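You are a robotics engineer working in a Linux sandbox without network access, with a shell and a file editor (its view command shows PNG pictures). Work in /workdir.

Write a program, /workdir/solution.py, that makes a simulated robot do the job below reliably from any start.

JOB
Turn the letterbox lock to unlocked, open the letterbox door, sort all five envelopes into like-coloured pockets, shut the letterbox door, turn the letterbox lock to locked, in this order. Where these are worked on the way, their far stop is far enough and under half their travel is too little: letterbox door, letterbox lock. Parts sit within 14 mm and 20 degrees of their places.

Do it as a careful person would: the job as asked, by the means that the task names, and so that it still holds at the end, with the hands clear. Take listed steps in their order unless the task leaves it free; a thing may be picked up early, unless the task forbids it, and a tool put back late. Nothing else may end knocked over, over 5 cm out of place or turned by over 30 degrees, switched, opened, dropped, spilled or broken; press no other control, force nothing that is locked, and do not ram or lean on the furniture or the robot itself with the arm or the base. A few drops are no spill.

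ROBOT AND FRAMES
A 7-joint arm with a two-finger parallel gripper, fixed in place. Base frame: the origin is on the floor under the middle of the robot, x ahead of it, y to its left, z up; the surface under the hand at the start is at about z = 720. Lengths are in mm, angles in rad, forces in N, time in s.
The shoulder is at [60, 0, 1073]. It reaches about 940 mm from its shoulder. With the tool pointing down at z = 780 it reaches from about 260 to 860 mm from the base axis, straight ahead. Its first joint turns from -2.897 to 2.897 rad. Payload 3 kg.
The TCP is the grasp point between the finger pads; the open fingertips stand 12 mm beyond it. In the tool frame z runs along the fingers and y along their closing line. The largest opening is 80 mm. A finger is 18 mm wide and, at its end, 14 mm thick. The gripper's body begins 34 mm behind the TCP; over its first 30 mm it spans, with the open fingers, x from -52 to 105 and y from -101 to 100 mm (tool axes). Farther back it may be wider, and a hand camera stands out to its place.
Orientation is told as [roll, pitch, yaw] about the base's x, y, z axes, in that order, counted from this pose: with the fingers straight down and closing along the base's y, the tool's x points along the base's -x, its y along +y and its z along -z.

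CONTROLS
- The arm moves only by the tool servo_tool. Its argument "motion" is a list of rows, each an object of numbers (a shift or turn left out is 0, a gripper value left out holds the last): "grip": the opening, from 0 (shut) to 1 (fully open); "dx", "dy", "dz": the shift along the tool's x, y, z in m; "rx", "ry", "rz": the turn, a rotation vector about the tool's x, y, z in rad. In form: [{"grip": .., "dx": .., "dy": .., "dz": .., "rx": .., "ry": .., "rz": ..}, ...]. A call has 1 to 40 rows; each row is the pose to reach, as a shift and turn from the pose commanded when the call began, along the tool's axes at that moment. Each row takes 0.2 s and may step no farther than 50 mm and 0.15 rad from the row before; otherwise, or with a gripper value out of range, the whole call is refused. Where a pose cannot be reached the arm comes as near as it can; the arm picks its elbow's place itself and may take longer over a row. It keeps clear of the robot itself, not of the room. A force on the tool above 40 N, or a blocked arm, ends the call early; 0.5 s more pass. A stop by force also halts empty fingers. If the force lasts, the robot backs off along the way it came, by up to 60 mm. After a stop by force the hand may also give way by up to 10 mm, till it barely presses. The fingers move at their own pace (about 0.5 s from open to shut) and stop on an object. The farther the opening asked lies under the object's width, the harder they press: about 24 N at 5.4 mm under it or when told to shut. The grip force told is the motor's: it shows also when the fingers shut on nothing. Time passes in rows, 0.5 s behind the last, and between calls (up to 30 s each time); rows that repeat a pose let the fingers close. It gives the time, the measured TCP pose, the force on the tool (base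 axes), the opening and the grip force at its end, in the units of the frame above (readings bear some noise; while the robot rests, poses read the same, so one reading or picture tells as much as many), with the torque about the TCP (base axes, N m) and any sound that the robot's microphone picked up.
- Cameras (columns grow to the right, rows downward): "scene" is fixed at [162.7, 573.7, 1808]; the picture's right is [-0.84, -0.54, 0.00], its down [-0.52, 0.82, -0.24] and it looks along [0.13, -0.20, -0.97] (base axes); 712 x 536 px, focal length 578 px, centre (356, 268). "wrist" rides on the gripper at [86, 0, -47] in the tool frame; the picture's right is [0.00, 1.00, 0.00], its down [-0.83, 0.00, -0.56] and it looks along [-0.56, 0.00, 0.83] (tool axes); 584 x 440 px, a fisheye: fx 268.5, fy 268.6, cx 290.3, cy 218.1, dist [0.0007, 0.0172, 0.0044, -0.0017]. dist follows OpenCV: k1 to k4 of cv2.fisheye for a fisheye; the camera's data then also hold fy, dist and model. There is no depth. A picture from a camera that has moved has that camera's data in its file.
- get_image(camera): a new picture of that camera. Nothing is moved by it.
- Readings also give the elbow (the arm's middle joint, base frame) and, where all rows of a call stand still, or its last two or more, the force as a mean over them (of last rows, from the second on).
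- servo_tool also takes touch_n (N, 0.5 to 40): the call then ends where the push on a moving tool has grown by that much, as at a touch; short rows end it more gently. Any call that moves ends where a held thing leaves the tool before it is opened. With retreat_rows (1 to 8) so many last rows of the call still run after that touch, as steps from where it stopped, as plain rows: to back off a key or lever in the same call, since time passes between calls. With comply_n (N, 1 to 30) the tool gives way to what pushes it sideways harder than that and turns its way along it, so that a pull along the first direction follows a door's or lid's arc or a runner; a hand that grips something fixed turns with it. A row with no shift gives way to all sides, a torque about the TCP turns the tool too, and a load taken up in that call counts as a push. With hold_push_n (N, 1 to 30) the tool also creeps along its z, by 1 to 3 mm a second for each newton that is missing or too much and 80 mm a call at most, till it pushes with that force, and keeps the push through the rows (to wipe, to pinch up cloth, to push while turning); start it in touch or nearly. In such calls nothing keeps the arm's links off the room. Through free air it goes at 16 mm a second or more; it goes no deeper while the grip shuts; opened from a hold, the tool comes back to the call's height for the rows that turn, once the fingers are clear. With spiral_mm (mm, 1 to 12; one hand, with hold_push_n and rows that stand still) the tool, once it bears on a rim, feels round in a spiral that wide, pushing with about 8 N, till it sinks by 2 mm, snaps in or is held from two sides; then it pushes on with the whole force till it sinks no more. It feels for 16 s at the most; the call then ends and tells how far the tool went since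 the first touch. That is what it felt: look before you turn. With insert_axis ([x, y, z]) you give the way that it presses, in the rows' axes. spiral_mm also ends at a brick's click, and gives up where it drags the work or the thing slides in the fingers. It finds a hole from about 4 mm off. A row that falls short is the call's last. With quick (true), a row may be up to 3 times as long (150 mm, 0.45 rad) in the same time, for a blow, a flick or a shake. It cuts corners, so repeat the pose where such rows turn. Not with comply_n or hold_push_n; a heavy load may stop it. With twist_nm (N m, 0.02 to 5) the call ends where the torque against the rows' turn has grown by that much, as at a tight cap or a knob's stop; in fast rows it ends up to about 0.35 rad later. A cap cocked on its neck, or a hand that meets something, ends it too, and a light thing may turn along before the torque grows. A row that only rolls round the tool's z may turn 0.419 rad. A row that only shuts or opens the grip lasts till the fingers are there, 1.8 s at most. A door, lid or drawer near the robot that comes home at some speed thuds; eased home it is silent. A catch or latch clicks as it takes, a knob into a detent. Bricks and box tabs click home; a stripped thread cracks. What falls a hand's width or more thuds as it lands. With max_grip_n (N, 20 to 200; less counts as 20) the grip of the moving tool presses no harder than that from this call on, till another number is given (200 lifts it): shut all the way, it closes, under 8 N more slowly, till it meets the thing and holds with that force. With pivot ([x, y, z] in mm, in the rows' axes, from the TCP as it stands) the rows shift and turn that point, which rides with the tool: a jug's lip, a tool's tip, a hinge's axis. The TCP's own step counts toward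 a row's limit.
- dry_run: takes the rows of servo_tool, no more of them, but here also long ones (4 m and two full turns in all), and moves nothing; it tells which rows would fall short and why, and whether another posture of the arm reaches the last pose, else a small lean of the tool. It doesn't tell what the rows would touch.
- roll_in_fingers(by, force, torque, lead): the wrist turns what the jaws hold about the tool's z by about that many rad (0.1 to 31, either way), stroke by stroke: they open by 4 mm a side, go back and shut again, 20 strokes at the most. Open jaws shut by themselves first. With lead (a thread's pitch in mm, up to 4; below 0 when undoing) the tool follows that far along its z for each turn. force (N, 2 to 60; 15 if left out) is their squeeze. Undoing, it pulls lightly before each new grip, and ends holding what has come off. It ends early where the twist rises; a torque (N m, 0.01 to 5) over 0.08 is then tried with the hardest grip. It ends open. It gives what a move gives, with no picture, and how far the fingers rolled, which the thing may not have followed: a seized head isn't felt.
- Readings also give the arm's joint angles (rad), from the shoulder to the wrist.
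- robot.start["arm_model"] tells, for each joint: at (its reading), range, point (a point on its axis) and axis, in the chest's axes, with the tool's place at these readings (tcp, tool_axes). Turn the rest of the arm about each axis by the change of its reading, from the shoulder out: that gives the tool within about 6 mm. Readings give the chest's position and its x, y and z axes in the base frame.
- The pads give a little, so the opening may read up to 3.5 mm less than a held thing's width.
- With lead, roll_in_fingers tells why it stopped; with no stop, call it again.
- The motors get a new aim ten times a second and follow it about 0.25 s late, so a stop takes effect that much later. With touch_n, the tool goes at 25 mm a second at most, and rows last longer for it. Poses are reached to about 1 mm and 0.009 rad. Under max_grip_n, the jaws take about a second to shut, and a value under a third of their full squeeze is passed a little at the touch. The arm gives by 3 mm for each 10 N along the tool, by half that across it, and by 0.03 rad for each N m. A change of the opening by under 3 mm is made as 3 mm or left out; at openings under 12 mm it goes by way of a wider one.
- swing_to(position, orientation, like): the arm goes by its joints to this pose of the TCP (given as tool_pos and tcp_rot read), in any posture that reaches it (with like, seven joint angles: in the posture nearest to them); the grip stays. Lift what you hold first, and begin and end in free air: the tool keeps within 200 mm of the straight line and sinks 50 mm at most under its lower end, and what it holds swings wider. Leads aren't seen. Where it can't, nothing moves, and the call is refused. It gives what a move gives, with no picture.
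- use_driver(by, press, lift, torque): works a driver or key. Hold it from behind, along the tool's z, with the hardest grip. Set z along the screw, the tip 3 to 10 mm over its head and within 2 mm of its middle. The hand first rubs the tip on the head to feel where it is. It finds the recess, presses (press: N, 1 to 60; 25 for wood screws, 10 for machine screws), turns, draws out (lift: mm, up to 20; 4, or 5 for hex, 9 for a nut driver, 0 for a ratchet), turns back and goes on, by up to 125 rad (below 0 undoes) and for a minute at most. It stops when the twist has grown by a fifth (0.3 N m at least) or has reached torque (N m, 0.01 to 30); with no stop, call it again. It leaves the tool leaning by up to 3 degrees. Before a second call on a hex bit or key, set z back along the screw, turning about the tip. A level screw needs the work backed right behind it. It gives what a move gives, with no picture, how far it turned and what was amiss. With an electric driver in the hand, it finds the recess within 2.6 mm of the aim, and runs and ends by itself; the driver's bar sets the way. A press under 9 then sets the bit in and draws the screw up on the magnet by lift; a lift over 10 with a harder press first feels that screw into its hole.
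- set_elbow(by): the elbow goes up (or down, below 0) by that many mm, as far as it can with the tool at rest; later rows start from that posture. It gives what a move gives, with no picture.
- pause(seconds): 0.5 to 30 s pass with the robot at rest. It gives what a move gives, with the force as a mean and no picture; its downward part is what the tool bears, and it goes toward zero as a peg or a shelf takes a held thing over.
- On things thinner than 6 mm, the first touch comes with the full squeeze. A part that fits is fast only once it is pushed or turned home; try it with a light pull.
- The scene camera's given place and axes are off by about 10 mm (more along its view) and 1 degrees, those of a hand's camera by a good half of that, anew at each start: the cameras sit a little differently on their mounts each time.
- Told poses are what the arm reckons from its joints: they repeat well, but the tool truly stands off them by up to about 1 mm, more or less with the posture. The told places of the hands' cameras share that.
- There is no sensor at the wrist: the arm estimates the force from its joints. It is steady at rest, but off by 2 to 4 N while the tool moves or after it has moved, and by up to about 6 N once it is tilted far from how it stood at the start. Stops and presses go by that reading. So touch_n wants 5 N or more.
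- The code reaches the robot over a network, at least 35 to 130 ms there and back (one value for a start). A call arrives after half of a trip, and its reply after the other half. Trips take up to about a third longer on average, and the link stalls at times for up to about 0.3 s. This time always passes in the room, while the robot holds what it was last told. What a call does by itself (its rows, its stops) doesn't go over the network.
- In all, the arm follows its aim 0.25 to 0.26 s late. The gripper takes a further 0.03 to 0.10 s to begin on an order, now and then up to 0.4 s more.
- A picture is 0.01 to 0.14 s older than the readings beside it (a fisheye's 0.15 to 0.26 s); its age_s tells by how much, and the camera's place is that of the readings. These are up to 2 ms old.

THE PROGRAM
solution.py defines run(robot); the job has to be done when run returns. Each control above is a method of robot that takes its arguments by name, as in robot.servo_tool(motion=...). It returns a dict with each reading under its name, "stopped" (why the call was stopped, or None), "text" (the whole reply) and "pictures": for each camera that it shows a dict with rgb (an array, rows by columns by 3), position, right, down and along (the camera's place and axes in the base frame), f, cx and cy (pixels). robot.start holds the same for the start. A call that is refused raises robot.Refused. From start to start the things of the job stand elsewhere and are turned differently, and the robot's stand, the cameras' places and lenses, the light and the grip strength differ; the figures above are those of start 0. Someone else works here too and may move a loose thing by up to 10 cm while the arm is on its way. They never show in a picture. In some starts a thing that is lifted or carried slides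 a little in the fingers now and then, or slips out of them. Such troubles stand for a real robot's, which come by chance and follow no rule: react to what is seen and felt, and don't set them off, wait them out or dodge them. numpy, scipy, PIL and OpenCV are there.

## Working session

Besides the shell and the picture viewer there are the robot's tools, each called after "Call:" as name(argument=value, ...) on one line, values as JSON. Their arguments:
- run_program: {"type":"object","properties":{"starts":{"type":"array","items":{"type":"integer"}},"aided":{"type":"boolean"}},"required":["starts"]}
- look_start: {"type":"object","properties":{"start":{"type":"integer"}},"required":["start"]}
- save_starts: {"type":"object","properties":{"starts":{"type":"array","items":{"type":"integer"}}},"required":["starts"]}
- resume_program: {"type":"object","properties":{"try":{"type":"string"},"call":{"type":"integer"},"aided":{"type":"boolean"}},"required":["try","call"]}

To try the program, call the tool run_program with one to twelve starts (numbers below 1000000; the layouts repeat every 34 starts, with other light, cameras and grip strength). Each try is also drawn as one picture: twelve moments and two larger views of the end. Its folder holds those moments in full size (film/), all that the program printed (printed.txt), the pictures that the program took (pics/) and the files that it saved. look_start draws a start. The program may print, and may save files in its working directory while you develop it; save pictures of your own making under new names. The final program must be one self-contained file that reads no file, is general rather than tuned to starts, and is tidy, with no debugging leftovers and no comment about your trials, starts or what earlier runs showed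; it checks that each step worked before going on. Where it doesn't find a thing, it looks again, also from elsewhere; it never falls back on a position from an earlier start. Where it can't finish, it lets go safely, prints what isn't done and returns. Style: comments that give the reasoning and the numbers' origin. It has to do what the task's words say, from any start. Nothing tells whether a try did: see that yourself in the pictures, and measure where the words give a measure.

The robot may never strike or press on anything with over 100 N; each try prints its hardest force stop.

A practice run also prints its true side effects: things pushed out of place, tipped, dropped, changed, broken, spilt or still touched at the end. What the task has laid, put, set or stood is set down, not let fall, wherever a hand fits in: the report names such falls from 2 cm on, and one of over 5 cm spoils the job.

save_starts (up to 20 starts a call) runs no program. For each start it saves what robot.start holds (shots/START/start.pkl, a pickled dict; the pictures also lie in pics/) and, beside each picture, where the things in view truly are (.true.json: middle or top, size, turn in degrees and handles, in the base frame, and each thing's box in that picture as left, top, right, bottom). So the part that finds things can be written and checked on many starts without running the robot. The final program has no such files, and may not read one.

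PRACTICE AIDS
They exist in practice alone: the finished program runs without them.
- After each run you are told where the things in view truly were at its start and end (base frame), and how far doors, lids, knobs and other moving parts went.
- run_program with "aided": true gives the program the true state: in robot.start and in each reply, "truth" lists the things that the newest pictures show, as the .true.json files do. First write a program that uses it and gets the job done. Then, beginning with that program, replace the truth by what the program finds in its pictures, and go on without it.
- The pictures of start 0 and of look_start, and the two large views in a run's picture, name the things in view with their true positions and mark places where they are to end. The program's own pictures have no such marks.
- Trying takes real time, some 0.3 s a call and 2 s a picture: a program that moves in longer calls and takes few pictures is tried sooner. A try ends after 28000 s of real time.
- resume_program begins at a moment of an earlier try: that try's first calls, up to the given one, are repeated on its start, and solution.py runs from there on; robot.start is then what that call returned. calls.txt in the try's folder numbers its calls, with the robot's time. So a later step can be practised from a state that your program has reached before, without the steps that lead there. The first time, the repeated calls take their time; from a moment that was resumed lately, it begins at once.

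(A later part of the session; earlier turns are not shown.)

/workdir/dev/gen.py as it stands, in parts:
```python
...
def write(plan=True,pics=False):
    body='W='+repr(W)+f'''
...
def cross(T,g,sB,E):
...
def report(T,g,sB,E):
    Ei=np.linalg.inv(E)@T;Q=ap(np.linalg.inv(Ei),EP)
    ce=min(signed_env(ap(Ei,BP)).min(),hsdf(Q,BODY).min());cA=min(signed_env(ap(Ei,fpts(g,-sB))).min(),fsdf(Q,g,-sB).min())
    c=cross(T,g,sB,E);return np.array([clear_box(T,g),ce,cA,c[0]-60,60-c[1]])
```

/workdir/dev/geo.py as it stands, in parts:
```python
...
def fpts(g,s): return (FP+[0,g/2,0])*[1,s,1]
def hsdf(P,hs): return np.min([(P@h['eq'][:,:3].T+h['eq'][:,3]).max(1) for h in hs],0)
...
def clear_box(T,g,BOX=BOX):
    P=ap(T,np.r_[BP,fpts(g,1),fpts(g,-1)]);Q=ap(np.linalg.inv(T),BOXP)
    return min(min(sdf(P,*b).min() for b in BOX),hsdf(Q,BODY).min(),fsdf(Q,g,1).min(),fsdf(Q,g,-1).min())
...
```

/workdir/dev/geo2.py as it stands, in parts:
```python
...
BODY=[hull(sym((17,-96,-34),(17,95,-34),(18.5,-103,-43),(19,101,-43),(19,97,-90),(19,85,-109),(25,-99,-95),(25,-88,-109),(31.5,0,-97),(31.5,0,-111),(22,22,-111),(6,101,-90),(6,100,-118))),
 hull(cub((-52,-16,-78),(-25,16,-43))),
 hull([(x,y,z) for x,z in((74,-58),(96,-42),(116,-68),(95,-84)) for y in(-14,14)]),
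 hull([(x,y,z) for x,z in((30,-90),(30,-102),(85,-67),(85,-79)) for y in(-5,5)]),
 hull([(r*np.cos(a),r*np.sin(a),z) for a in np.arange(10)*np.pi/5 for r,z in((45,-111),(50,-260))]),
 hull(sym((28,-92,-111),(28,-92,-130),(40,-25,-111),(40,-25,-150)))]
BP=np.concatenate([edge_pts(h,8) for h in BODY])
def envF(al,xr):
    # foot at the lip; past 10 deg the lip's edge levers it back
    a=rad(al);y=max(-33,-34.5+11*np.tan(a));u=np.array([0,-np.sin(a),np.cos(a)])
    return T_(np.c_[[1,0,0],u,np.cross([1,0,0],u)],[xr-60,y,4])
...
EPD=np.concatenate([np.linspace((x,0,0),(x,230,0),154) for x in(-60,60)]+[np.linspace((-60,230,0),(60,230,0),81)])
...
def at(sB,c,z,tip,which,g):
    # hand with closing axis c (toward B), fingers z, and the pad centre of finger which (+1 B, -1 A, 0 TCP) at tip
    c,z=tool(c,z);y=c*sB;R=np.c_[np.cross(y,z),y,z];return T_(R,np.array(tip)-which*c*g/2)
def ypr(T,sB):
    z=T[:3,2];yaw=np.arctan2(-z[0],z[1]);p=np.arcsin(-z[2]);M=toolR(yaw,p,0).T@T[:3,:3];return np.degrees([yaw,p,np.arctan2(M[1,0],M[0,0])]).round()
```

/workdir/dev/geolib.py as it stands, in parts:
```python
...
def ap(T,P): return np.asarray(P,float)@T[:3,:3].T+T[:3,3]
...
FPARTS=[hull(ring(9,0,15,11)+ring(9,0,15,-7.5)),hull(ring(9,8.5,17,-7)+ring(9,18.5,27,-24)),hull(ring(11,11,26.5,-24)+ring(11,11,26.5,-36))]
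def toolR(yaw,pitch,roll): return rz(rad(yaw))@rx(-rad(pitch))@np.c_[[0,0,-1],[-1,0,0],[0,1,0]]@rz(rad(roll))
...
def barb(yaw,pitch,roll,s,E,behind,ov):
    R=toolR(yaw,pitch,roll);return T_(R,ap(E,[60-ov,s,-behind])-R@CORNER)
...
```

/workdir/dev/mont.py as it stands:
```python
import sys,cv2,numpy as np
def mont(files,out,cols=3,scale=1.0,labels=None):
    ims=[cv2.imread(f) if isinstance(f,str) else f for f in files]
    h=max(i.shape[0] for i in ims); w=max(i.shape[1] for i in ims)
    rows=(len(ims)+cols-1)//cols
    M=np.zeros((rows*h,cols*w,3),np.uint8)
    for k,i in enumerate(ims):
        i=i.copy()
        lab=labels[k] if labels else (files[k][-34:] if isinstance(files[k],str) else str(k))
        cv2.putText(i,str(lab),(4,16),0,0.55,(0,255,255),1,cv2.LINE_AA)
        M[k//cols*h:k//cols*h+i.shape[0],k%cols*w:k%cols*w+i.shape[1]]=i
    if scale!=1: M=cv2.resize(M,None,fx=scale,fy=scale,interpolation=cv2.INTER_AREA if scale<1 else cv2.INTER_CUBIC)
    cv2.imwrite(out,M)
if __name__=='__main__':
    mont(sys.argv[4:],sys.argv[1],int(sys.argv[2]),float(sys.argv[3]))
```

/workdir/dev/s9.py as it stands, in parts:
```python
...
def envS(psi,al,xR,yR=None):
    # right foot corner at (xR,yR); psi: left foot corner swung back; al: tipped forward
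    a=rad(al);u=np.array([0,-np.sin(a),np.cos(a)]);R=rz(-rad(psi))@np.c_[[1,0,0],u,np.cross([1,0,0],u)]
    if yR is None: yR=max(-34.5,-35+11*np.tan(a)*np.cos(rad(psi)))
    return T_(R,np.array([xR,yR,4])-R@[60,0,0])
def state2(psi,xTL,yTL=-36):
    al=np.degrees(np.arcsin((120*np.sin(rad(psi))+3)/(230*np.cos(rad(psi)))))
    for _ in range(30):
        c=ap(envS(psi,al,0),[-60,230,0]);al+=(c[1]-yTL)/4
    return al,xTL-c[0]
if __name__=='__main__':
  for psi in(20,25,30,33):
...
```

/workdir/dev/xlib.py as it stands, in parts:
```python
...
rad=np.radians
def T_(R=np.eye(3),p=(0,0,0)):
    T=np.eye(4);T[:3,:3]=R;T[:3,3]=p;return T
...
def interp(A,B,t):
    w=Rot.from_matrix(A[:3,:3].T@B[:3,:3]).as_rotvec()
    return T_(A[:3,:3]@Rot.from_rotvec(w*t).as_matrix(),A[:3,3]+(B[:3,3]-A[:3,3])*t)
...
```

```bash
cd /workdir && cat runs/013_start32/printed.txt | cut -c1-200; cat runs/012_start32/printed.txt | cut -c1-200; cat runs/014_start32/printed.txt | cut -c1-200; cat runs/013_start32/calls.txt | cut -c1-120 | sed -n 40,80p; cat dev/s7.py
```

```text
posture [ 2.89 52.09  0.36  0.37] [-0.33  1.12  1.33  1.89 -1.76  1.84  0.64] [-0.95  0.99  1.63  2.53 -2.25  0.8   0.86]
   joint error 0.052122268044332065
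   joint error 0.07589165450864388
pre env [  8.3   7.8 112. ] 152.0 70 [724.0, 940.0] box [711.0, 258.0, 866.0] -118.0 op 80.0 t 63.8
near env [  8.3   7.8 112. ] 152.0 70 [724.0, 940.0] box [711.0, 258.0, 866.0] -118.0 op 80.0 t 67.0
out env [  8.3   7.8 112. ] 152.0 70 [724.0, 940.0] box [711.0, 258.0, 866.0] -118.0 op 80.0 t 68.3
beside env [  8.3   7.8 112. ] 152.0 70 [724.0, 940.0] box [711.0, 258.0, 866.0] -118.0 op 80.0 t 69.9
push env [  2.   9. 112.] 152.0 70 [724.0, 940.0] box [711.0, 258.0, 866.0] -118.0 op 80.0 t 71.5
push env [ -5.6   8.4 112. ] 152.0 70 [724.0, 940.0] box [711.0, 258.0, 866.0] -118.0 op 80.0 t 73.5
push env [-13.6   8.6 112. ] 152.0 70 [724.0, 940.0] box [711.0, 258.0, 866.0] -118.0 op 80.0 t 75.4
deep env [-13.2   7.7 112. ] 152.0 70 [724.0, 940.0] box [711.0, 258.0, 866.0] -118.0 op 80.0 t 76.8
seat env [-16.8   8.1 112. ] 152.0 70 [724.0, 940.0] box [711.0, 258.0, 866.0] -118.0 op 80.0 t 78.3
pull-15 env [-17.4  -1.3 115. ] 152.0 74 [725.0, 946.0] box [711.0, 258.0, 866.0] -118.0 op 80.0 t 79.7
pull-10 env [-19.4 -10.3 117. ] 152.0 78 [725.0, 950.0] box [711.0, 258.0, 866.0] -118.0 op 80.0 t 81.1
pull-5 env [-19.6 -20.6 119. ] 152.0 83 [725.0, 953.0] box [711.0, 258.0, 866.0] -118.0 op 80.0 t 82.4
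lean1 env [-19.9   7.6 112. ] 152.0 70 [724.0, 940.0] box [711.0, 258.0, 866.0] -118.0 op 80.0 t 83.8
lean5 env [-19.9   7.6 112. ] 152.0 70 [724.0, 940.0] box [711.0, 258.0, 866.0] -118.0 op 80.0 t 85.5
lean9 env [-19.9   7.6 112. ] 152.0 70 [724.0, 940.0] box [711.0, 258.0, 866.0] -118.0 op 69.0 t 87.1
lean13 env [-19.9   7.6 112. ] 152.0 70 [724.0, 940.0] box [711.0, 258.0, 866.0] -118.0 op 65.0 t 89.0
lean17 env [-19.9   7.6 112. ] 152.0 70 [724.0, 940.0] box [711.0, 258.0, 866.0] -118.0 op 52.0 t 91.0
lean22 env [-19.9   7.6 112. ] 152.0 70 [724.0, 940.0] box [711.0, 258.0, 866.0] -118.0 op 38.0 t 93.0
lean27 env [-19.9   7.6 112. ] 152.0 70 [724.0, 940.0] box [711.0, 258.0, 866.0] -118.0 op 24.1 t 95.0
lean32 env [-19.9   7.6 112. ] 152.0 70 [724.0, 940.0] box [711.0, 258.0, 866.0] -118.0 op 8.1 t 97.3
shut env [-19.9   7.6 112. ] 152.0 70 [724.0, 940.0] box [711.0, 258.0, 866.0] -118.0 op 0.0 t 98.5
lift env [-19.9   7.6 112. ] 152.0 70 [724.0, 940.0] box [711.0, 258.0, 866.0] -118.0 op 0.0 t 100.4
away env [-19.9   7.6 112. ] 152.0 70 [724.0, 940.0] box [711.0, 258.0, 866.0] -118.0 op 0.0 t 102.2
end env [-19.9   7.6 112. ] 152.0 70 [724.0, 940.0] box [711.0, 258.0, 866.0] -118.0 op 0.0 t 102.2
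pre env [-23.5   7.9 112. ] 152.0 70 [724.0, 940.0] box [711.0, 258.0, 866.0] -118.0 op 80.0 t 78.7
deep env [-23.5   7.9 112. ] 152.0 70 [724.0, 940.0] box [711.0, 258.0, 866.0] -118.0 op 80.0 t 81.3
in0 env [-23.5   7.9 112. ] 152.0 70 [724.0, 940.0] box [711.0, 258.0, 866.0] -118.0 op 80.0 t 82.2
in2 env [-23.5   7.9 112. ] 152.0 70 [724.0, 940.0] box [711.0, 258.0, 866.0] -118.0 op 80.0 t 83.0
in4 env [-24.3   7.4 112. ] 152.0 70 [724.0, 940.0] box [711.0, 258.0, 866.0] -118.0 op 80.0 t 83.8
in6 env [-27.    8.3 112. ] 152.0 70 [724.0, 940.0] box [711.0, 258.0, 866.0] -118.0 op 80.0 t 84.6
pull-18 env [-27.   6. 113.] 152.0 70 [725.0, 941.0] box [711.0, 258.0, 866.0] -118.0 op 80.0 t 85.7
pull-15 env [-27.8   1.1 115. ] 152.0 72 [725.0, 944.0] box [711.0, 258.0, 866.0] -118.0 op 80.0 t 86.7
pull-10 env [-28.4 -10.6 117. ] 152.0 78 [725.0, 950.0] box [711.0, 258.0, 866.0] -118.0 op 80.0 t 87.9
pull-5 env [-28.8   7.3 112. ] 152.0 70 [724.0, 940.0] box [711.0, 258.0, 866.0] -118.0 op 80.0 t 89.1
pull-2 env [-28.8   7.3 112. ] 152.0 70 [724.0, 940.0] box [711.0, 258.0, 866.0] -118.0 op 80.0 t 90.1
end env [-28.8   7.3 112. ] 152.0 70 [724.0, 940.0] box [711.0, 258.0, 866.0] -118.0 op 80.0 t 90.1
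behind -2 ov 2 xr was 36.5 env [-25.7   7.9 112. ] 152.0 70 [724.0, 940.0] box [711.0, 258.0, 866.0] -118.0 corner [ 34.7   8.5 121.8]
behind 0 ov 6 xr was 34.3 env [-27.9   7.8 112. ] 152.0 70 [724.0, 940.0] box [711.0, 258.0, 866.0] -118.0 corner [ 28.   11.2 120.6]
behind 2 ov 5 xr was 32.1 env [-29.3   8.2 112. ] 152.0 70 [724.0, 940.0] box [711.0, 258.0, 866.0] -118.0 corner [ 26.5  13.3 119.7]
behind 4 ov 6 xr was 30.7 env [-31.    7.3 112. ] 152.0 70 [724.0, 940.0] box [711.0, 258.0, 866.0] -118.0 corner [ 24.3  14.3 119.1]
behind 6 ov 6 xr was 29.0 env [-32.   9. 112.] 153.0 70 [724.0, 940.0] box [712.0, 258.0, 866.0] -118.0 corner [ 22.6  17.1 118.2]
40 48.0 s servo_tool
41 48.1 s get_image
42 49.8 s servo_tool
43 51.6 s swing_to
44 52.8 s swing_to
45 52.9 s get_image
46 54.9 s swing_to
47 56.5 s swing_to
48 58.1 s swing_to
49 59.7 s swing_to
50 61.3 s swing_to
51 63.0 s swing_to
52 63.8 s servo_tool
53 64.0 s get_image
54 67.0 s servo_tool
55 67.1 s get_image
56 68.3 s servo_tool
57 68.5 s get_image
58 69.9 s servo_tool
59 70.1 s get_image
60 71.5 s servo_tool
61 71.6 s get_image
62 73.5 s servo_tool
63 73.6 s get_image
64 75.4 s servo_tool
65 75.5 s get_image
66 76.8 s servo_tool
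67 76.9 s get_image
68 78.3 s servo_tool
69 78.5 s get_image
70 79.7 s servo_tool
71 79.8 s get_image
72 81.1 s servo_tool
73 81.2 s get_image
74 82.4 s servo_tool
75 82.5 s get_image
76 83.8 s servo_tool
77 83.9 s get_image
78 85.5 s servo_tool
79 85.6 s get_image
80 87.1 s servo_tool
exec(open('/workdir/dev/geo2.py').read())
def env(al,xr,yf):
    E=envF(al,xr);E[1,3]=yf;return E
def seat(v,sB,E,behind=2.5):
    T=barb(*v[:4],E,80,sB,behind,0);cap=report(T,80,sB,E)[3];return T_(p=-E[:3,0]*cap)@T,cap
def ev2(v,sB,E):
    # seat as deep as finger and body allow
    T=barb(*v[:4],E,80,sB,2.5,v[4]);r=report(T,80,sB,E);return r
def cost(v,sB,E,pm):
    cb,ce,cA,room,ov=ev2(v,sB,E)
    return -min(cb,ov,cA+1)-0.03*(min(cb,10)+ov)+max(0,pm-v[1])+2*max(0,-room)+2*max(0,1-ce)
sB=int(sys.argv[1]);rng=np.random.default_rng(0)
for yf in(-33,-20,-8):
  for pm in(34,40):
    E=env(1,45,yf);res=[]
    c=[np.array([rng.uniform(-25,15),rng.uniform(pm,pm+5),sB*90+rng.uniform(10,45),rng.uniform(90,200),5]) for _ in range(150)]
    c.sort(key=lambda v:cost(v,sB,E,pm))
    for v in c[:3]:
        r=minimize(cost,v,args=(sB,E,pm),method='Nelder-Mead',options=dict(maxfev=400,initial_simplex=np.r_[[v],v+np.diag([4,4,4,15,1])]));res.append((r.fun,r.x))
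    res.sort(key=lambda t:t[0])
    for f,v in res[:2]: print(sB,yf,pm,round(f,1),v.round(),ev2(v,sB,E).round(1),flush=True)
```

```bash
cd /workdir
cd dev && cat > s10.py <<'EOF'
exec(open('/workdir/dev/s9.py').read().split("if __name__")[0])
def evp(v,sB,E,g=24):
    w,u,n=E[:3,:3].T;z=-(np.cos(rad(v[0]))*w+np.sin(rad(v[0]))*u)
    T=at(sB,-n,z,ap(E,[60-v[2],v[1],0]),0,0);Q=ap(np.linalg.inv(T)@E,EPD)
    return T,clear_box(T,g),hsdf(Q,BODY).min()
for psi,xTL in((34,-103),(34,-92),(30,-103)):
    al,xR=state2(psi,xTL,-35.5);E=envS(psi,al,xR)
    print(psi,al,xR,ap(E,[60,230,0]).round(),ap(E,[-60,0,0]).round(),ap(E,[60,0,0]).round())
    for sB in(1,-1):
        for dep in(2,6):
            R=[]
            for th in range(0,75,5):
                for s in range(120,229,6):
                    T,cb,ce=evp((th,s,dep),sB,E);R.append((min(cb,ce+1),th,s,round(cb,1),round(ce,1),ypr(T,sB)))
            R.sort(key=lambda t:-t[0]);print('  ',sB,dep,*[r[1:] for r in R[:3]])
EOF
cat > s11.py <<'EOF'
exec(open('/workdir/dev/geo2.py').read())
def ev2(v,sB,E):
    T=barb(*v[:4],E,80,sB,2.5,v[4]);r=report(T,80,sB,E);return r
def cost(v,sB,E,pm):
    cb,ce,cA,room,ov=ev2(v,sB,E)
    return -min(cb+3,ov,cA+3)-0.03*(min(cb,10)+ov)+max(0,pm-v[1])+2*max(0,-room)+2*max(0,2-ce)
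rng=np.random.default_rng(0)
for sB in(1,-1):
  for al in(-20,0):
    pm=36;E=envF(al,31);res=[]
    c=[np.array([rng.uniform(-25,25),rng.uniform(pm,pm+20),sB*90+rng.uniform(0,45),rng.uniform(90,200),5]) for _ in range(150)]
    c.sort(key=lambda v:cost(v,sB,E,pm))
    for v in c[:3]:
        r=minimize(cost,v,args=(sB,E,pm),method='Nelder-Mead',options=dict(maxfev=400,initial_simplex=np.r_[[v],v+np.diag([4,4,4,15,1])]));res.append((r.fun,r.x))
    res.sort(key=lambda t:t[0])
    for f,v in res[:3]: print(sB,al,pm,round(f,1),v.round(),ev2(v,sB,E).round(1),flush=True)
EOF
(python s10.py > o1.txt &  python s11.py > o2.txt; wait); sed 's/np.float64//g' o1.txt o2.txt
```

```text
34 21.951106020603 44.562518783366954 [  -4. -103.  217.] [-55.  36.   4.] [ 45. -31.   4.]
   1 2 (20, 228, (1.0), (31.4), array([ 48.,  18., 157.])) (15, 228, (0.8), (31.6), array([ 50.,  14., 157.])) (50, 186, (0.6), (5.9), array([ 32.,  45., 148.]))
   1 6 (40, 198, (0.9), (8.8), array([ 39.,  37., 152.])) (55, 174, (1.1), (-0.3), array([ 28.,  49., 145.])) (35, 204, (0.6), (14.2), array([ 41.,  32., 154.]))
   -1 2 (15, 228, (0.4), (31.6), array([ 50.,  14., -23.])) (20, 228, (-0.1), (31.4), array([ 48.,  18., -23.])) (25, 228, (-0.6), (31.3), array([ 46.,  23., -24.]))
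   -1 6 (40, 198, (-0.7), (8.8), array([ 39.,  37., -28.])) (35, 204, (-0.9), (14.2), array([ 41.,  32., -26.])) (20, 216, (-1.0), (23.6), array([ 48.,  18., -23.]))
34 21.951106020603 55.562518783366954 [   7. -103.  217.] [-44.  36.   4.] [ 56. -31.   4.]
   1 2 (30, 228, (-0.6), (31.3), array([ 44.,  28., 155.])) (25, 228, (-0.6), (31.3), array([ 46.,  23., 156.])) (20, 228, (-1.5), (31.4), array([ 48.,  18., 157.]))
   1 6 (25, 228, (-2.1), (27.7), array([ 46.,  23., 156.])) (30, 228, (-2.9), (27.8), array([ 44.,  28., 155.])) (20, 228, (-3.3), (27.7), array([ 48.,  18., 157.]))
   -1 2 (30, 228, (-1.4), (31.3), array([ 44.,  28., -25.])) (25, 228, (-1.7), (31.3), array([ 46.,  23., -24.])) (35, 228, (-2.5), (31.2), array([ 41.,  32., -26.]))
   -1 6 (25, 228, (-2.9), (27.7), array([ 46.,  23., -24.])) (30, 228, (-3.6), (27.8), array([ 44.,  28., -25.])) (20, 228, (-4.1), (27.7), array([ 48.,  18., -23.]))
30 18.655888980056098 37.70966877818074 [  1. -96. 222.] [-66.  28.   4.] [ 38. -32.   4.]
   1 2 (70, 126, (1.2), (-5.7), array([ 19.,  63., 135.])) (70, 120, (0.6), (-5.7), array([ 19.,  63., 135.])) (65, 150, (-4.8), (-2.6), array([ 26.,  59., 141.]))
   1 6 (60, 156, (-4.4), (-3.1), array([ 31.,  55., 146.])) (60, 150, (-4.7), (-3.1), array([ 31.,  55., 146.])) (65, 120, (-2.8), (-6.0), array([ 26.,  59., 141.]))
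   -1 2 (70, 126, (-4.8), (-5.7), array([ 19.,  63., -45.])) (70, 120, (-5.1), (-5.7), array([ 19.,  63., -45.])) (70, 132, (-6.0), (-5.7), array([ 19.,  63., -45.]))
   -1 6 (70, 228, (-6.2), (30.1), array([ 19.,  63., -45.])) (65, 132, (-6.6), (-6.0), array([ 26.,  59., -39.])) (65, 126, (-6.7), (-6.0), array([ 26.,  59., -39.]))
1 -20 36 -12.6 [ 11.  49. 135. 137.  10.] [ 9.   5.7 17.8  0.  12. ]
1 -20 36 -10.3 [ 15.  40. 119. 114.   6.] [ 6.8  6.1 11.6  0.   9.8]
1 -20 36 -9.9 [ 11.  51. 135. 107.   7.] [ 6.4  6.3 20.6  1.7  9.4]
1 0 36 -11.7 [ 10.  36. 125. 143.   9.] [ 8.1  2.  28.6  0.5 11.3]
1 0 36 -11.7 [ 11.  37. 125. 111.   8.] [ 8.1  2.  28.3  0.5 11.1]
1 0 36 -10.8 [ 13.  36. 121. 128.   7.] [ 7.2  2.  25.5  1.  10.2]
-1 -20 36 -9.8 [  4.  53. -57. 131.   9.] [ 6.3  2.5 21.1  0.   9.3]
-1 -20 36 -9.5 [  5.  53. -59. 109.   8.] [ 6.1  2.  22.3  0.   9.1]
-1 -20 36 -8.8 [  1.  44. -52. 125.   8.] [5.4 8.8 7.1 0.  8.4]
-1 0 36 -10.8 [  6.  36. -56. 112.   9.] [ 7.3  2.  26.2  0.1 10.3]
-1 0 36 -10.6 [  6.  36. -56.  94.   8.] [ 7.1  2.  26.2  0.6 10.1]
-1 0 36 -10.3 [  7.  36. -57. 104.   8.] [ 6.8  2.  27.2  0.8  9.8]
```

```bash
cd /workdir/dev && cat > s12.py <<'EOF'
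exec(open('/workdir/dev/s9.py').read().split("if __name__")[0])
sB=int(sys.argv[1])
def side(yaw,pitch,roll,s,xr,dep,gap=0):
    E=envF(-20,xr);E[1,3]=-31.6;T=T_(toolR(*rad(np.array([yaw,pitch,roll]))));P=ap(np.linalg.inv(E)@T,(FPARTS[0]['P']+[0,40,0])*[1,sB,1]);k=P[P[:4,0].argmin()]
    T[:3,3]+=E[:3,:3]@(np.array([60,s,-dep])-k);c=cross(T,80,sB,E)[0]
    if dep>0: T[0,3]+=60-c
    T[0,3]+=gap;return T,E
def evs(v,xr,dep,gap):
    T,E=side(*v,xr,dep,gap);r=report(T,80,sB,E)
    P=ap(np.linalg.inv(E)@T,(FPARTS[0]['P']+[0,40,0])*[1,sB,1]);return np.r_[r[:3],-P[:,2].min()]
def cost(v,xr,dep,gap,ref):
    cb,ce,cA,d=evs(v,xr,dep,gap)
    return -min(cb,ce+3,cA+3,14)+max(0,37-v[1])+0.002*np.sum((v-ref)**2)
rng=np.random.default_rng(0);ref=np.array([11,47,135,130.]) if sB>0 else np.array([4,53,-57,130.])
for xr,dep,gap in((31,9,0),(42,9,0),(54,8,0),(68,7,4)):
    res=[]
    for k in range(3):
        v=ref+rng.normal(0,1,4)*[6,3,10,8]*(k>0)
        r=minimize(cost,v,args=(xr,dep,gap,ref),method='Nelder-Mead',options=dict(maxfev=300,initial_simplex=np.r_[[v],v+np.diag([-6,4,-8,10])]));res.append((r.fun,r.x))
    res.sort(key=lambda t:t[0]);ref=res[0][1];print(sB,xr,ref.round(),evs(ref,xr,dep,gap).round(1),flush=True)
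EOF
cat > s13.py <<'EOF'
exec(open('/workdir/dev/s9.py').read().split("if __name__")[0])
sB=int(sys.argv[1])
def ev2(v,E): T=barb(*v[:4],E,80,sB,1.5,v[4]);return report(T,80,sB,E)
def cost(v,E,ref):
    cb,ce,cA,room,ov=ev2(v,E)
    return -min(cb+3,v[4]+1,cA+3,ce+8,room+12,18)+max(0,36-v[1])+2*max(0,-room)+2*max(0,2-ce)+0.002*np.sum(((v-ref)*[1,1,1,2,0])**2)
ref=np.array([11,47,135,135.,10]) if sB>0 else np.array([4,53,-57,130.,9])
for psi,al in((0,-20),(0,-10),(0,1),(8,None),(16,None),(25,None),(34,None)):
    if al is None: al,xR=state2(psi,max(-89-psi*.8,-103),-37)
    else: xR=31
    E=envS(psi,al,xR);res=[];rng=np.random.default_rng(0)
    for k in range(3):
        v=ref+rng.normal(0,1,5)*[6,3,10,8,1]*(k>0)
        r=minimize(cost,v,args=(E,ref),method='Nelder-Mead',options=dict(maxfev=350,initial_simplex=np.r_[[v],v+np.diag([-6,4,8,10,2])]));res.append((r.fun,r.x))
    res.sort(key=lambda t:t[0]);ref=res[0][1];print(sB,psi,round(al,1),round(xR,1),ref.round(),ev2(ref,E).round(1),flush=True)
EOF
( (python s12.py 1; python s13.py 1) > o1.txt &  (python s12.py -1; python s13.py -1) > o2.txt; wait); sed 's/np.float64//g' o1.txt o2.txt
```

```text
1 31 [ -5.  53. 125. 133.] [14.  13.2 23.1 15. ]
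1 42 [-15.  49. 112. 140.] [13.5 10.5 17.9 14. ]
1 54 [-22.  40. 104. 132.] [11.7  8.7  8.7 11.1]
1 68 [-29.  38.  88. 115.] [ 8.4  5.4 12.5 10.6]
1 0 -20 31 [ 17.  49. 136. 138.   9.] [ 6.9  6.1 23.8  0.  12.4]
1 0 -10 31 [ 15.  42. 123. 139.   9.] [ 7.   2.  24.7 -0.  12.7]
1 0 1 31 [ 13.  36. 125. 134.   9.] [ 7.2  2.  28.9  0.  12.4]
1 8 4.9 26.2 [ 19.  36. 137. 135.  10.] [ 7.8  2.8 35.9  0.  16.5]
1 16 9.6 24.1 [ 26.  36. 142. 136.  10.] [11.   2.9 38.9  4.4 19.8]
1 25 15.4 31.6 [ 34.  36. 148. 135.  10.] [  9.    3.4  43.2 939.   23.2]
1 34 22.5 45.6 [ 40.  36. 154. 137.  11.] [  9.3   4.3  55.  939.   25.7]
-1 31 [-11.  48. -68. 128.] [14.  12.4 20.2 14.5]
-1 42 [-17.  46. -76. 126.] [14.  11.1 17.6 14. ]
-1 54 [-22.  41. -85. 127.] [14.  11.1 14.  12.1]
-1 68 [-26.  37. -98. 129.] [10.4 13.4 13.8 11.3]
-1 0 -20 31 [  6.  53. -60. 135.   7.] [ 5.3  2.  24.3 -0.   8.4]
-1 0 -10 31 [  7.  44. -60. 136.   7.] [ 5.4  2.  24.9 -0.   8.9]
-1 0 1 31 [ 12.  36. -57. 134.   8.] [ 5.8  2.  28.7  1.  10.8]
-1 8 4.9 26.2 [ 16.  36. -49. 133.   9.] [ 7.5  2.2 34.2  0.2 15.3]
-1 16 9.6 24.1 [ 24.  36. -39. 132.  10.] [ 7.8  2.8 39.1  3.7 19.3]
-1 25 15.4 31.6 [ 27.  36. -33. 132.  10.] [  8.1   3.1  43.1 939.   21.9]
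-1 34 22.5 45.6 [ 34.  36. -33. 133.  11.] [  8.8   3.8  48.6 939.   24.6]
```

```bash
cd /workdir/dev && cat > g4.py <<'EOF'
exec(open('/workdir/dev/s12.py').read().split("def evs")[0].replace("int(sys.argv[1])","1"))
K=[]
A,E=side(-28,38,90,120,68,7,4)
K+=[('pre',T_(p=(-8,0,0))@A@T_(p=(0,0,-130)),80,20,None),('near',T_(p=(-6,0,0))@A@T_(p=(0,0,-16)),80,10,E),('out',A@T_(p=(0,0,-12)),80,4,E),('beside',A,80,4,E)]
for v in((-22,41,103,128,54,8),(-13,48,114,134,42,9),(-2,51,126,136,31,9)):
    T,E=side(*v);K.append((f'push{v[4]}',T,80,4,E))
for psi,al,v in((0,-20,(13,49,133,137,7)),(0,-10,(13,43,126,138,8)),(0,1,(13,37,125,136,8)),(8,None,(19,36,137,135,9)),(16,None,(26,36,142,135,10)),(25,None,(34,36,148,135,10)),(31,None,(38,36,152,136,10))):
    if al is None: al,xR=state2(psi,max(-89-psi*.8,-103),-37)
    else: xR=31
    E=envS(psi,al,xR);K.append((f'pull{psi}_{al:.0f}',barb(*v[:4],E,80,sB,3 if al<-15 else 1.5,v[4]),80,4,E))
K.append(('off',T_(p=E[:3,0]*5-E[:3,2]*3)@K[-1][1]@T_(p=(0,0,-35)),80,5,E))
K.append(('away',K[-1][1]@T_(p=(0,0,-70)),80,10,E))
if __name__=='__main__':
  for i,(n,T,g,st,e) in enumerate(K):
    cb=min(clear_box(interp(K[i-1][1],T,t),g) for t in np.linspace(0,1,9)) if i else 99
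    print(n,ypr(T,sB),T[:3,3].round(1),round(g),'path',round(cb,1),report(T,g,sB,e).round(1) if e is not None else '', e[:3,3]+115*e[:3,1] if e is not None else '')
    W.append((n,T.round(4).tolist(),g,st))
  write(True,True)
EOF
python g4.py | paste - - | cut -c1-200
```

```text
pre [-28.  38.  90.] [  11.2 -108.1  169.7] 80 path 99  	near [-28.  38.  90.] [ 55.4 -28.7  99.5] 80 path -5.5 [  7.6  20.5  26.1 939.   11.8] [  8.     7.73 112.06]
out [-28.  38.  90.] [ 62.9 -26.   97. ] 80 path 7.6 [ 8.3 17.1 22.7  6.6  4.3] [  8.     7.73 112.06]	beside [-28.  38.  90.] [ 67.3 -17.6  89.6] 80 path 5.9 [ 5.9  6.7 12.3  4.  -0.2] [  8.     7.73
push54 [-22.  41. 103.] [ 43.2 -12.9  97.8] 80 path 5.9 [10.9  8.7 10.1  0.   2.7] [ -6.     7.73 112.06]	push42 [-13.  48. 114.] [ 27.3 -11.8 108.1] 80 path 10.9 [12.1 12.7 17.1  0.   1.2] [-18.     
push31 [ -2.  51. 126.] [ 13.7 -12.2 113.6] 80 path 10.8 [10.8 15.  22.8  0.   0.2] [-29.     7.73 112.06]	pull0_-20 [ 13.  49. 133.] [  8.7 -10.7 102.8] 80 path 7.9 [ 7.9  6.1 19.9  3.7  9.7] [-29.  
pull0_-10 [ 13.  43. 126.] [ 11.7 -32.4 107. ] 80 path -4.8 [ 2.3  3.  26.6  1.5 11. ] [-29.   -14.53 117.25]	pull0_1 [ 13.  37. 125.] [ 11.6 -55.3 105.2] 80 path 2.3 [ 7.4  1.9 29.7  0.2 11.3] [-29. 
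pull8_5 [ 19.  36. 137.] [ -1.5 -63.5 106.8] 80 path 6.1 [ 7.   3.2 36.1  0.7 15.8] [-34.6  -35.53 118.57]	pull16_10 [ 26.  36. 142.] [ -9.1 -73.4 107.3] 80 path 7.0 [10.8  2.5 38.4  4.4 20. ] [-38.84
pull25_15 [ 34.  36. 148.] [-10.1 -84.6 106.8] 80 path 8.8 [  8.9   3.4  43.2 939.   22.8] [-35.69 -34.62 114.85]	pull31_20 [ 38.  36. 152.] [-10.  -91.7 106.3] 80 path 8.6 [  8.9   4.3  50.6 939.   2
off [ 38.  36. 152.] [  13.1 -114.2  127.9] 80 path 6.2 [ 15.2  23.7  47.9 939.   -7.5] [-31.37 -34.29 112.11]	away [ 38.  36. 152.] [  48.  -158.8  169.1] 80 path 15.2 [ 46.5  70.1  52.8  60.4 -60.3]
```

```bash
cd /workdir/dev && cat >> geo2.py <<'EOF'
def who(T,g=80,n=3):
    P0=np.r_[BP,fpts(g,1),fpts(g,-1)];P=ap(T,P0);o=[]
    for i,b in enumerate(BOX):
        d=sdf(P,*b);k=d.argmin();o.append((round(float(d[k]),1),i,P0[k].round().tolist(),P[k].round().tolist()))
    Q=ap(np.linalg.inv(T),BOXP);d=hsdf(Q,BODY);k=d.argmin();o.append((round(float(d[k]),1),'edge',Q[k].round().tolist(),BOXP[k].round().tolist()))
    return sorted(o,key=lambda t:t[0])[:n]
EOF
cat > t8.py <<'EOF'
exec(open('g4.py').read().split("if __name__")[0])
for i in(1,8):
    for t in np.linspace(0,1,9): print(i,t,who(interp(K[i-1][1],K[i][1],t),80,2))
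EOF
python t8.py
```

```text
1 0.0 [(-4.7, 13, [108.0, 14.0, -58.0], [-101.0, -90.0, 216.0]), (12.6, 14, [95.0, 14.0, -84.0], [-100.0, -114.0, 232.0])]
1 0.125 [(-5.3, 13, [108.0, -14.0, -58.0], [-104.0, -95.0, 185.0]), (16.7, 'edge', [23.0, 117.0, -38.0], [16.0, -50.0, 277.0])]
1 0.25 [(-5.5, 13, [111.0, 14.0, -72.0], [-98.0, -79.0, 207.0]), (17.6, 7, [18.0, 101.0, -50.0], [17.0, -60.0, 263.0])]
1 0.375 [(-4.9, 13, [111.0, -14.0, -72.0], [-101.0, -84.0, 177.0]), (11.9, 0, [112.0, 14.0, -63.0], [-90.0, -62.0, 193.0])]
1 0.5 [(-4.5, 13, [112.0, -14.0, -63.0], [-93.0, -67.0, 162.0]), (4.0, 0, [116.0, 14.0, -68.0], [-90.0, -54.0, 187.0])]
1 0.625 [(-5.4, 13, [116.0, 7.0, -68.0], [-87.0, -48.0, 173.0]), (0.3, 'edge', [112.0, 14.0, -63.0], [-79.0, -42.0, 176.0])]
1 0.75 [(-5.4, 13, [116.0, -14.0, -68.0], [-87.0, -49.0, 148.0]), (-2.1, 'edge', [112.0, 0.0, -66.0], [-79.0, -42.0, 158.0])]
1 0.875 [(0.0, 'edge', [112.0, -14.0, -70.0], [-79.0, -42.0, 140.0]), (0.2, 13, [116.0, -14.0, -68.0], [-82.0, -39.0, 139.0])]
1 1.0 [(7.6, 'edge', [112.0, -19.0, -80.0], [-79.0, -42.0, 134.0]), (8.1, 13, [111.0, -14.0, -72.0], [-73.0, -34.0, 133.0])]
8 0.0 [(7.9, 13, [106.0, -14.0, -76.0], [-75.0, -33.0, 201.0]), (8.1, 8, [17.0, 95.0, -34.0], [51.0, 39.0, 182.0])]
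8 0.125 [(3.9, 13, [106.0, -14.0, -76.0], [-75.0, -39.0, 200.0]), (4.8, 'edge', [107.0, -19.0, -77.0], [-79.0, -42.0, 200.0])]
8 0.25 [(0.5, 13, [111.0, -14.0, -72.0], [-80.0, -39.0, 199.0]), (0.9, 'edge', [109.0, -15.0, -74.0], [-79.0, -42.0, 200.0])]
8 0.375 [(-2.1, 13, [116.0, -14.0, -68.0], [-85.0, -40.0, 198.0]), (-0.5, 'edge', [111.0, -11.0, -71.0], [-79.0, -42.0, 200.0])]
8 0.5 [(-4.8, 13, [116.0, -14.0, -68.0], [-85.0, -45.0, 197.0]), (-2.4, 'edge', [110.0, -11.0, -64.0], [-79.0, -42.0, 194.0])]
8 0.625 [(-3.1, 13, [116.0, -14.0, -68.0], [-85.0, -51.0, 197.0]), (0.2, 'edge', [114.0, -4.0, -65.0], [-79.0, -42.0, 200.0])]
8 0.75 [(-1.3, 13, [116.0, -14.0, -68.0], [-85.0, -56.0, 196.0]), (2.7, 'edge', [118.0, 4.0, -66.0], [-79.0, -42.0, 206.0])]
8 0.875 [(0.5, 13, [116.0, -14.0, -68.0], [-85.0, -61.0, 196.0]), (5.1, 'edge', [-24.0, 98.0, -94.0], [92.0, -35.0, 217.0])]
8 1.0 [(2.3, 13, [116.0, -14.0, -68.0], [-85.0, -66.0, 195.0]), (5.1, 'edge', [-24.0, 100.0, -90.0], [92.0, -35.0, 217.0])]
```

```bash
cd /workdir/dev && cat > g4.py <<'EOF'
exec(open('/workdir/dev/s12.py').read().split("def evs")[0].replace("int(sys.argv[1])","-1"))
K=[]
A,E=side(-26,38,-98,128,68,7,4)
K+=[('pre',T_(p=(-8,0,0))@A@T_(p=(0,0,-130)),80,20,None),('near',T_(p=(-6,0,0))@A@T_(p=(0,0,-16)),80,10,E),('out',A@T_(p=(0,0,-12)),80,4,E),('beside',A,80,4,E)]
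for v in((-22,42,-85,128,54,8),(-16,47,-75,128,42,9),(-8,51,-66,130,31,9)):
    T,E=side(*v);K.append((f'push{v[4]}',T,80,4,E))
for psi,al,v in((0,-20,(4,52,-60,134,6)),(0,-10,(6,43,-59,135,7)),(0,1,(10,36,-57,134,7)),(8,None,(16,36,-49,133,8)),(16,None,(23,36,-40,132,10)),(25,None,(28,36,-34,132,10)),(31,None,(32,36,-33,132,10))):
    if al is None: al,xR=state2(psi,max(-89-psi*.8,-103),-37)
    else: xR=31
    E=envS(psi,al,xR);K.append((f'pull{psi}_{al:.0f}',barb(*v[:4],E,80,sB,3 if al<-15 else 1.5,v[4]),80,4,E))
K.append(('off',T_(p=E[:3,0]*5-E[:3,2]*3)@K[-1][1]@T_(p=(0,0,-35)),80,5,E))
K.append(('away',K[-1][1]@T_(p=(0,0,-70)),80,10,E))
if __name__=='__main__':
  for i,(n,T,g,st,e) in enumerate(K):
    cb=min(clear_box(interp(K[i-1][1],T,t),g) for t in np.linspace(0,1,9)) if i else 99
    print(n,ypr(T,sB),T[:3,3].round(1),round(g),'path',round(cb,1),report(T,g,sB,e).round(1) if e is not None else '', e[:3,3]+115*e[:3,1] if e is not None else '')
    W.append((n,T.round(4).tolist(),g,st))
  write(True,True)
EOF
python g4.py | cut -c1-200
```

```text
pre [-26.  38. -98.] [  20.7 -108.7  178.5] 80 path 99  
near [-26.  38. -98.] [ 62.1 -27.9 108.3] 80 path 7.9 [ 16.9  26.4  27.5 939.   11.2] [  8.     7.73 112.06]
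out [-26.  38. -98.] [ 69.5 -25.1 105.8] 80 path 12.4 [12.4 22.9 23.5  4.3  3.8] [  8.     7.73 112.06]
beside [-26.  38. -98.] [ 73.6 -16.6  98.4] 80 path 10.0 [10.  12.3 14.5  4.  -0.4] [  8.     7.73 112.06]
push54 [-22.  42. -85.] [ 48.4 -15.1  98.7] 80 path 10.0 [14.3  9.7 15.8  0.   2.6] [ -6.     7.73 112.06]
push42 [-16.  47. -75.] [ 32.  -14.9 101.3] 80 path 11.6 [11.6 10.8 18.7  0.   1.5] [-18.     7.73 112.06]
push31 [ -8.  51. -66.] [ 18.6 -15.4 106.3] 80 path 10.8 [10.8 11.8 23.9  0.   0.7] [-29.     7.73 112.06]
pull0_-20 [  4.  52. -60.] [ 14.7 -12.9  98.9] 80 path 4.9 [ 4.9  2.9 20.5  2.   6.8] [-29.     4.83 112.06]
pull0_-10 [  6.  43. -59.] [ 13.4 -31.9 103.1] 80 path 3.8 [ 4.5  3.1 24.   0.   8.4] [-29.   -14.53 117.25]
pull0_1 [ 10.  36. -57.] [ 12.8 -54.1 102.5] 80 path 3.3 [ 5.2  2.5 28.6  0.5  9.6] [-29.   -36.51 118.98]
pull8_5 [ 16.  36. -49.] [  2.4 -62.7 103. ] 80 path 4.7 [ 7.1  2.5 33.7  1.3 14.1] [-34.6  -35.53 118.57]
pull16_10 [ 23.  36. -40.] [ -8.9 -72.  103.6] 80 path 5.8 [ 9.1  2.3 38.6  3.1 19.4] [-38.84 -35.11 117.39]
pull25_15 [ 28.  36. -34.] [-11.1 -81.9 103.1] 80 path 7.7 [  9.1   3.   42.9 939.   22. ] [-35.69 -34.62 114.85]
pull31_20 [ 32.  36. -33.] [ -9.1 -88.5 100.5] 80 path 7.4 [  8.1   3.3  45.7 939.   23.3] [-31.37 -34.29 112.11]
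off [ 32.  36. -33.] [  11.6 -112.6  122.1] 80 path 6.5 [19.1 26.5 46.8 17.4 -6.9] [-31.37 -34.29 112.11]
away [ 32.  36. -33.] [  41.6 -160.7  163.2] 80 path 19.1 [ 49.2  67.   53.2  58.1 -57.4] [-31.37 -34.29 112.11]
```

Call:
resume_program(try="runs/007_start32", call=45, aided=true)

```text
start 32: the program ran to its end; ended at 90 s after 38 calls; force stops 0; side effects: none; picture: runs/015_start32/film.png
truly, at the start (base frame, mm): letterbox door middle [677.0, 274.0, 858.0], turned to 0.0 degrees (shut 0.0, open 112.0); sorting rack middle [697.0, -77.0, 776.0], turned 162.0 degrees; brown envelope middle [721.0, 246.0, 832.0], turned 156.0 degrees; red envelope middle [437.0, -80.0, 781.0], turned -66.0 degrees; purple envelope middle [379.0, -106.0, 781.0], turned -66.0 degrees; orange envelope middle [466.0, -67.0, 781.0], turned -66.0 degrees; teal envelope middle [408.0, -93.0, 781.0], turned -66.0 degrees; black key middle [645.0, 224.0, 863.0], turned -24.0 degrees; letterbox middle [717.0, 256.0, 866.0], turned -114.0 degrees
truly, at the end (base frame, mm): letterbox lock middle [617.0, 472.0, 855.0], turned to 81.7 degrees (shut 0.0, open 90.0); letterbox door middle [661.0, 431.0, 858.0], turned to 110.5 degrees (shut 0.0, open 112.0); sorting rack middle [697.0, -77.0, 776.0], turned 162.0 degrees; brown envelope middle [706.0, 317.0, 837.0], turned -52.0 degrees; red envelope middle [437.0, -80.0, 781.0], turned -66.0 degrees; purple envelope middle [379.0, -106.0, 781.0], turned -66.0 degrees; orange envelope middle [466.0, -67.0, 781.0], turned -66.0 degrees; teal envelope middle [408.0, -93.0, 781.0], turned -66.0 degrees; letterbox middle [716.0, 269.0, 866.0], turned -119.0 degrees; letter stand middle [419.0,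 -88.0, 738.0], turned -66.0 degrees
truly, parts that move: letterbox door turns from 0 (shut) to 112 (open) degrees: 0 at the start, 0 to 112 on the way, 110.5 at the end; letterbox lock turns from 0 (shut) to 90 (open) degrees: 81.7 at the start, 81.7 to 81.7 on the way, 81.7 at the end
posture [ 2.98 48.23  0.39  0.46] [-0.18  0.94  1.12  1.85 -1.63  1.72  0.72] [-0.67  0.85  1.27  2.4  -2.34  1.07  1.52]
   joint error 0.05917245359090528
pre env [  8.3   7.8 112. ] 152.0 70 [724.0, 940.0] box [711.0, 258.0, 866.0] -118.0 op 80.0 t 61.3
near env [  8.3   7.8 112. ] 152.0 70 [724.0, 940.0] box [711.0, 258.0, 866.0] -118.0 op 80.0 t 64.4
out env [  8.3   7.8 112. ] 152.0 70 [724.0, 940.0] box [711.0, 258.0, 866.0] -118.0 op 80.0 t 65.8
beside env [  8.3   7.8 112. ] 152.0 70 [724.0, 940.0] box [711.0, 258.0, 866.0] -118.0 op 80.0 t 67.4
push54 env [ -6.9   8.8 112. ] 152.0 70 [724.0, 940.0] box [711.0, 258.0, 866.0] -118.0 op 80.0 t 69.5
push42 env [-19.   8. 112.] 152.0 70 [724.0, 940.0] box [711.0, 258.0, 866.0] -118.0 op 80.0 t 71.3
push31 env [-29.3   8.2 112. ] 152.0 70 [724.0, 940.0] box [711.0, 258.0, 866.0] -118.0 op 80.0 t 72.8
pull0_-20 env [-34.7   9.9 111. ] 153.0 70 [723.0, 939.0] box [713.0, 261.0, 866.0] -117.0 op 80.0 t 74.6
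pull0_-10 env [-36.5  -5.8 118. ] 156.0 77 [725.0, 952.0] box [713.0, 261.0, 866.0] -117.0 op 80.0 t 76.4
pull0_1 env [-37.8 -26.9 121. ] -173.0 88 [725.0, 957.0] box [713.0, 261.0, 866.0] -117.0 op 80.0 t 78.3
pull8_5 env [-42.9 -36.4 122. ] -103.0 91 [724.0, 960.0] box [714.0, 263.0, 866.0] -117.0 op 80.0 t 79.9
pull16_10 env [-49.3 -33.  118. ] -49.0 101 [724.0, 951.0] box [716.0, 269.0, 866.0] -119.0 op 80.0 t 81.7
pull25_15 env [-49.3 -33.  117. ] -49.0 101 [724.0, 950.0] box [716.0, 269.0, 866.0] -119.0 op 80.0 t 83.1
pull31_20 env [-50.6 -32.6 117. ] -52.0 102 [724.0, 949.0] box [716.0, 269.0, 866.0] -119.0 op 80.0 t 84.2
off env [-49.7 -32.1 117. ] -52.0 102 [724.0, 949.0] box [716.0, 269.0, 866.0] -119.0 op 80.0 t 86.6
away env [-49.7 -32.1 117. ] -52.0 102 [724.0, 949.0] box [716.0, 269.0, 866.0] -119.0 op 80.0 t 89.0
end env [-49.7 -32.1 117. ] -52.0 102 [724.0, 949.0] box [716.0, 269.0, 866.0] -119.0 op 80.0 t 89.0
```

```bash
cd /workdir/dev && ls ../runs/015_start32 && python mont.py m1.png 4 0.85 ../runs/015_start32/x_0[6-9]_wrist.png ../runs/015_start32/x_1[0-6]_wrist.png ../runs/015_start32/x_17_scene.png
```

```text
calls.txt
film
film.png
pics
printed.txt
solution.py
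x_00_wrist.pkl
x_00_wrist.png
x_01_wrist.pkl
x_01_wrist.png
x_02_wrist.pkl
x_02_wrist.png
x_03_wrist.pkl
x_03_wrist.png
x_04_wrist.pkl
x_04_wrist.png
x_05_wrist.pkl
x_05_wrist.png
x_06_wrist.pkl
x_06_wrist.png
x_07_wrist.pkl
x_07_wrist.png
x_08_wrist.pkl
x_08_wrist.png
x_09_wrist.pkl
x_09_wrist.png
x_10_wrist.pkl
x_10_wrist.png
x_11_wrist.pkl
x_11_wrist.png
x_12_wrist.pkl
x_12_wrist.png
x_13_wrist.pkl
x_13_wrist.png
x_14_wrist.pkl
x_14_wrist.png
x_15_wrist.pkl
x_15_wrist.png
x_16_wrist.pkl
x_16_wrist.png
x_17_scene.pkl
x_17_scene.png
```

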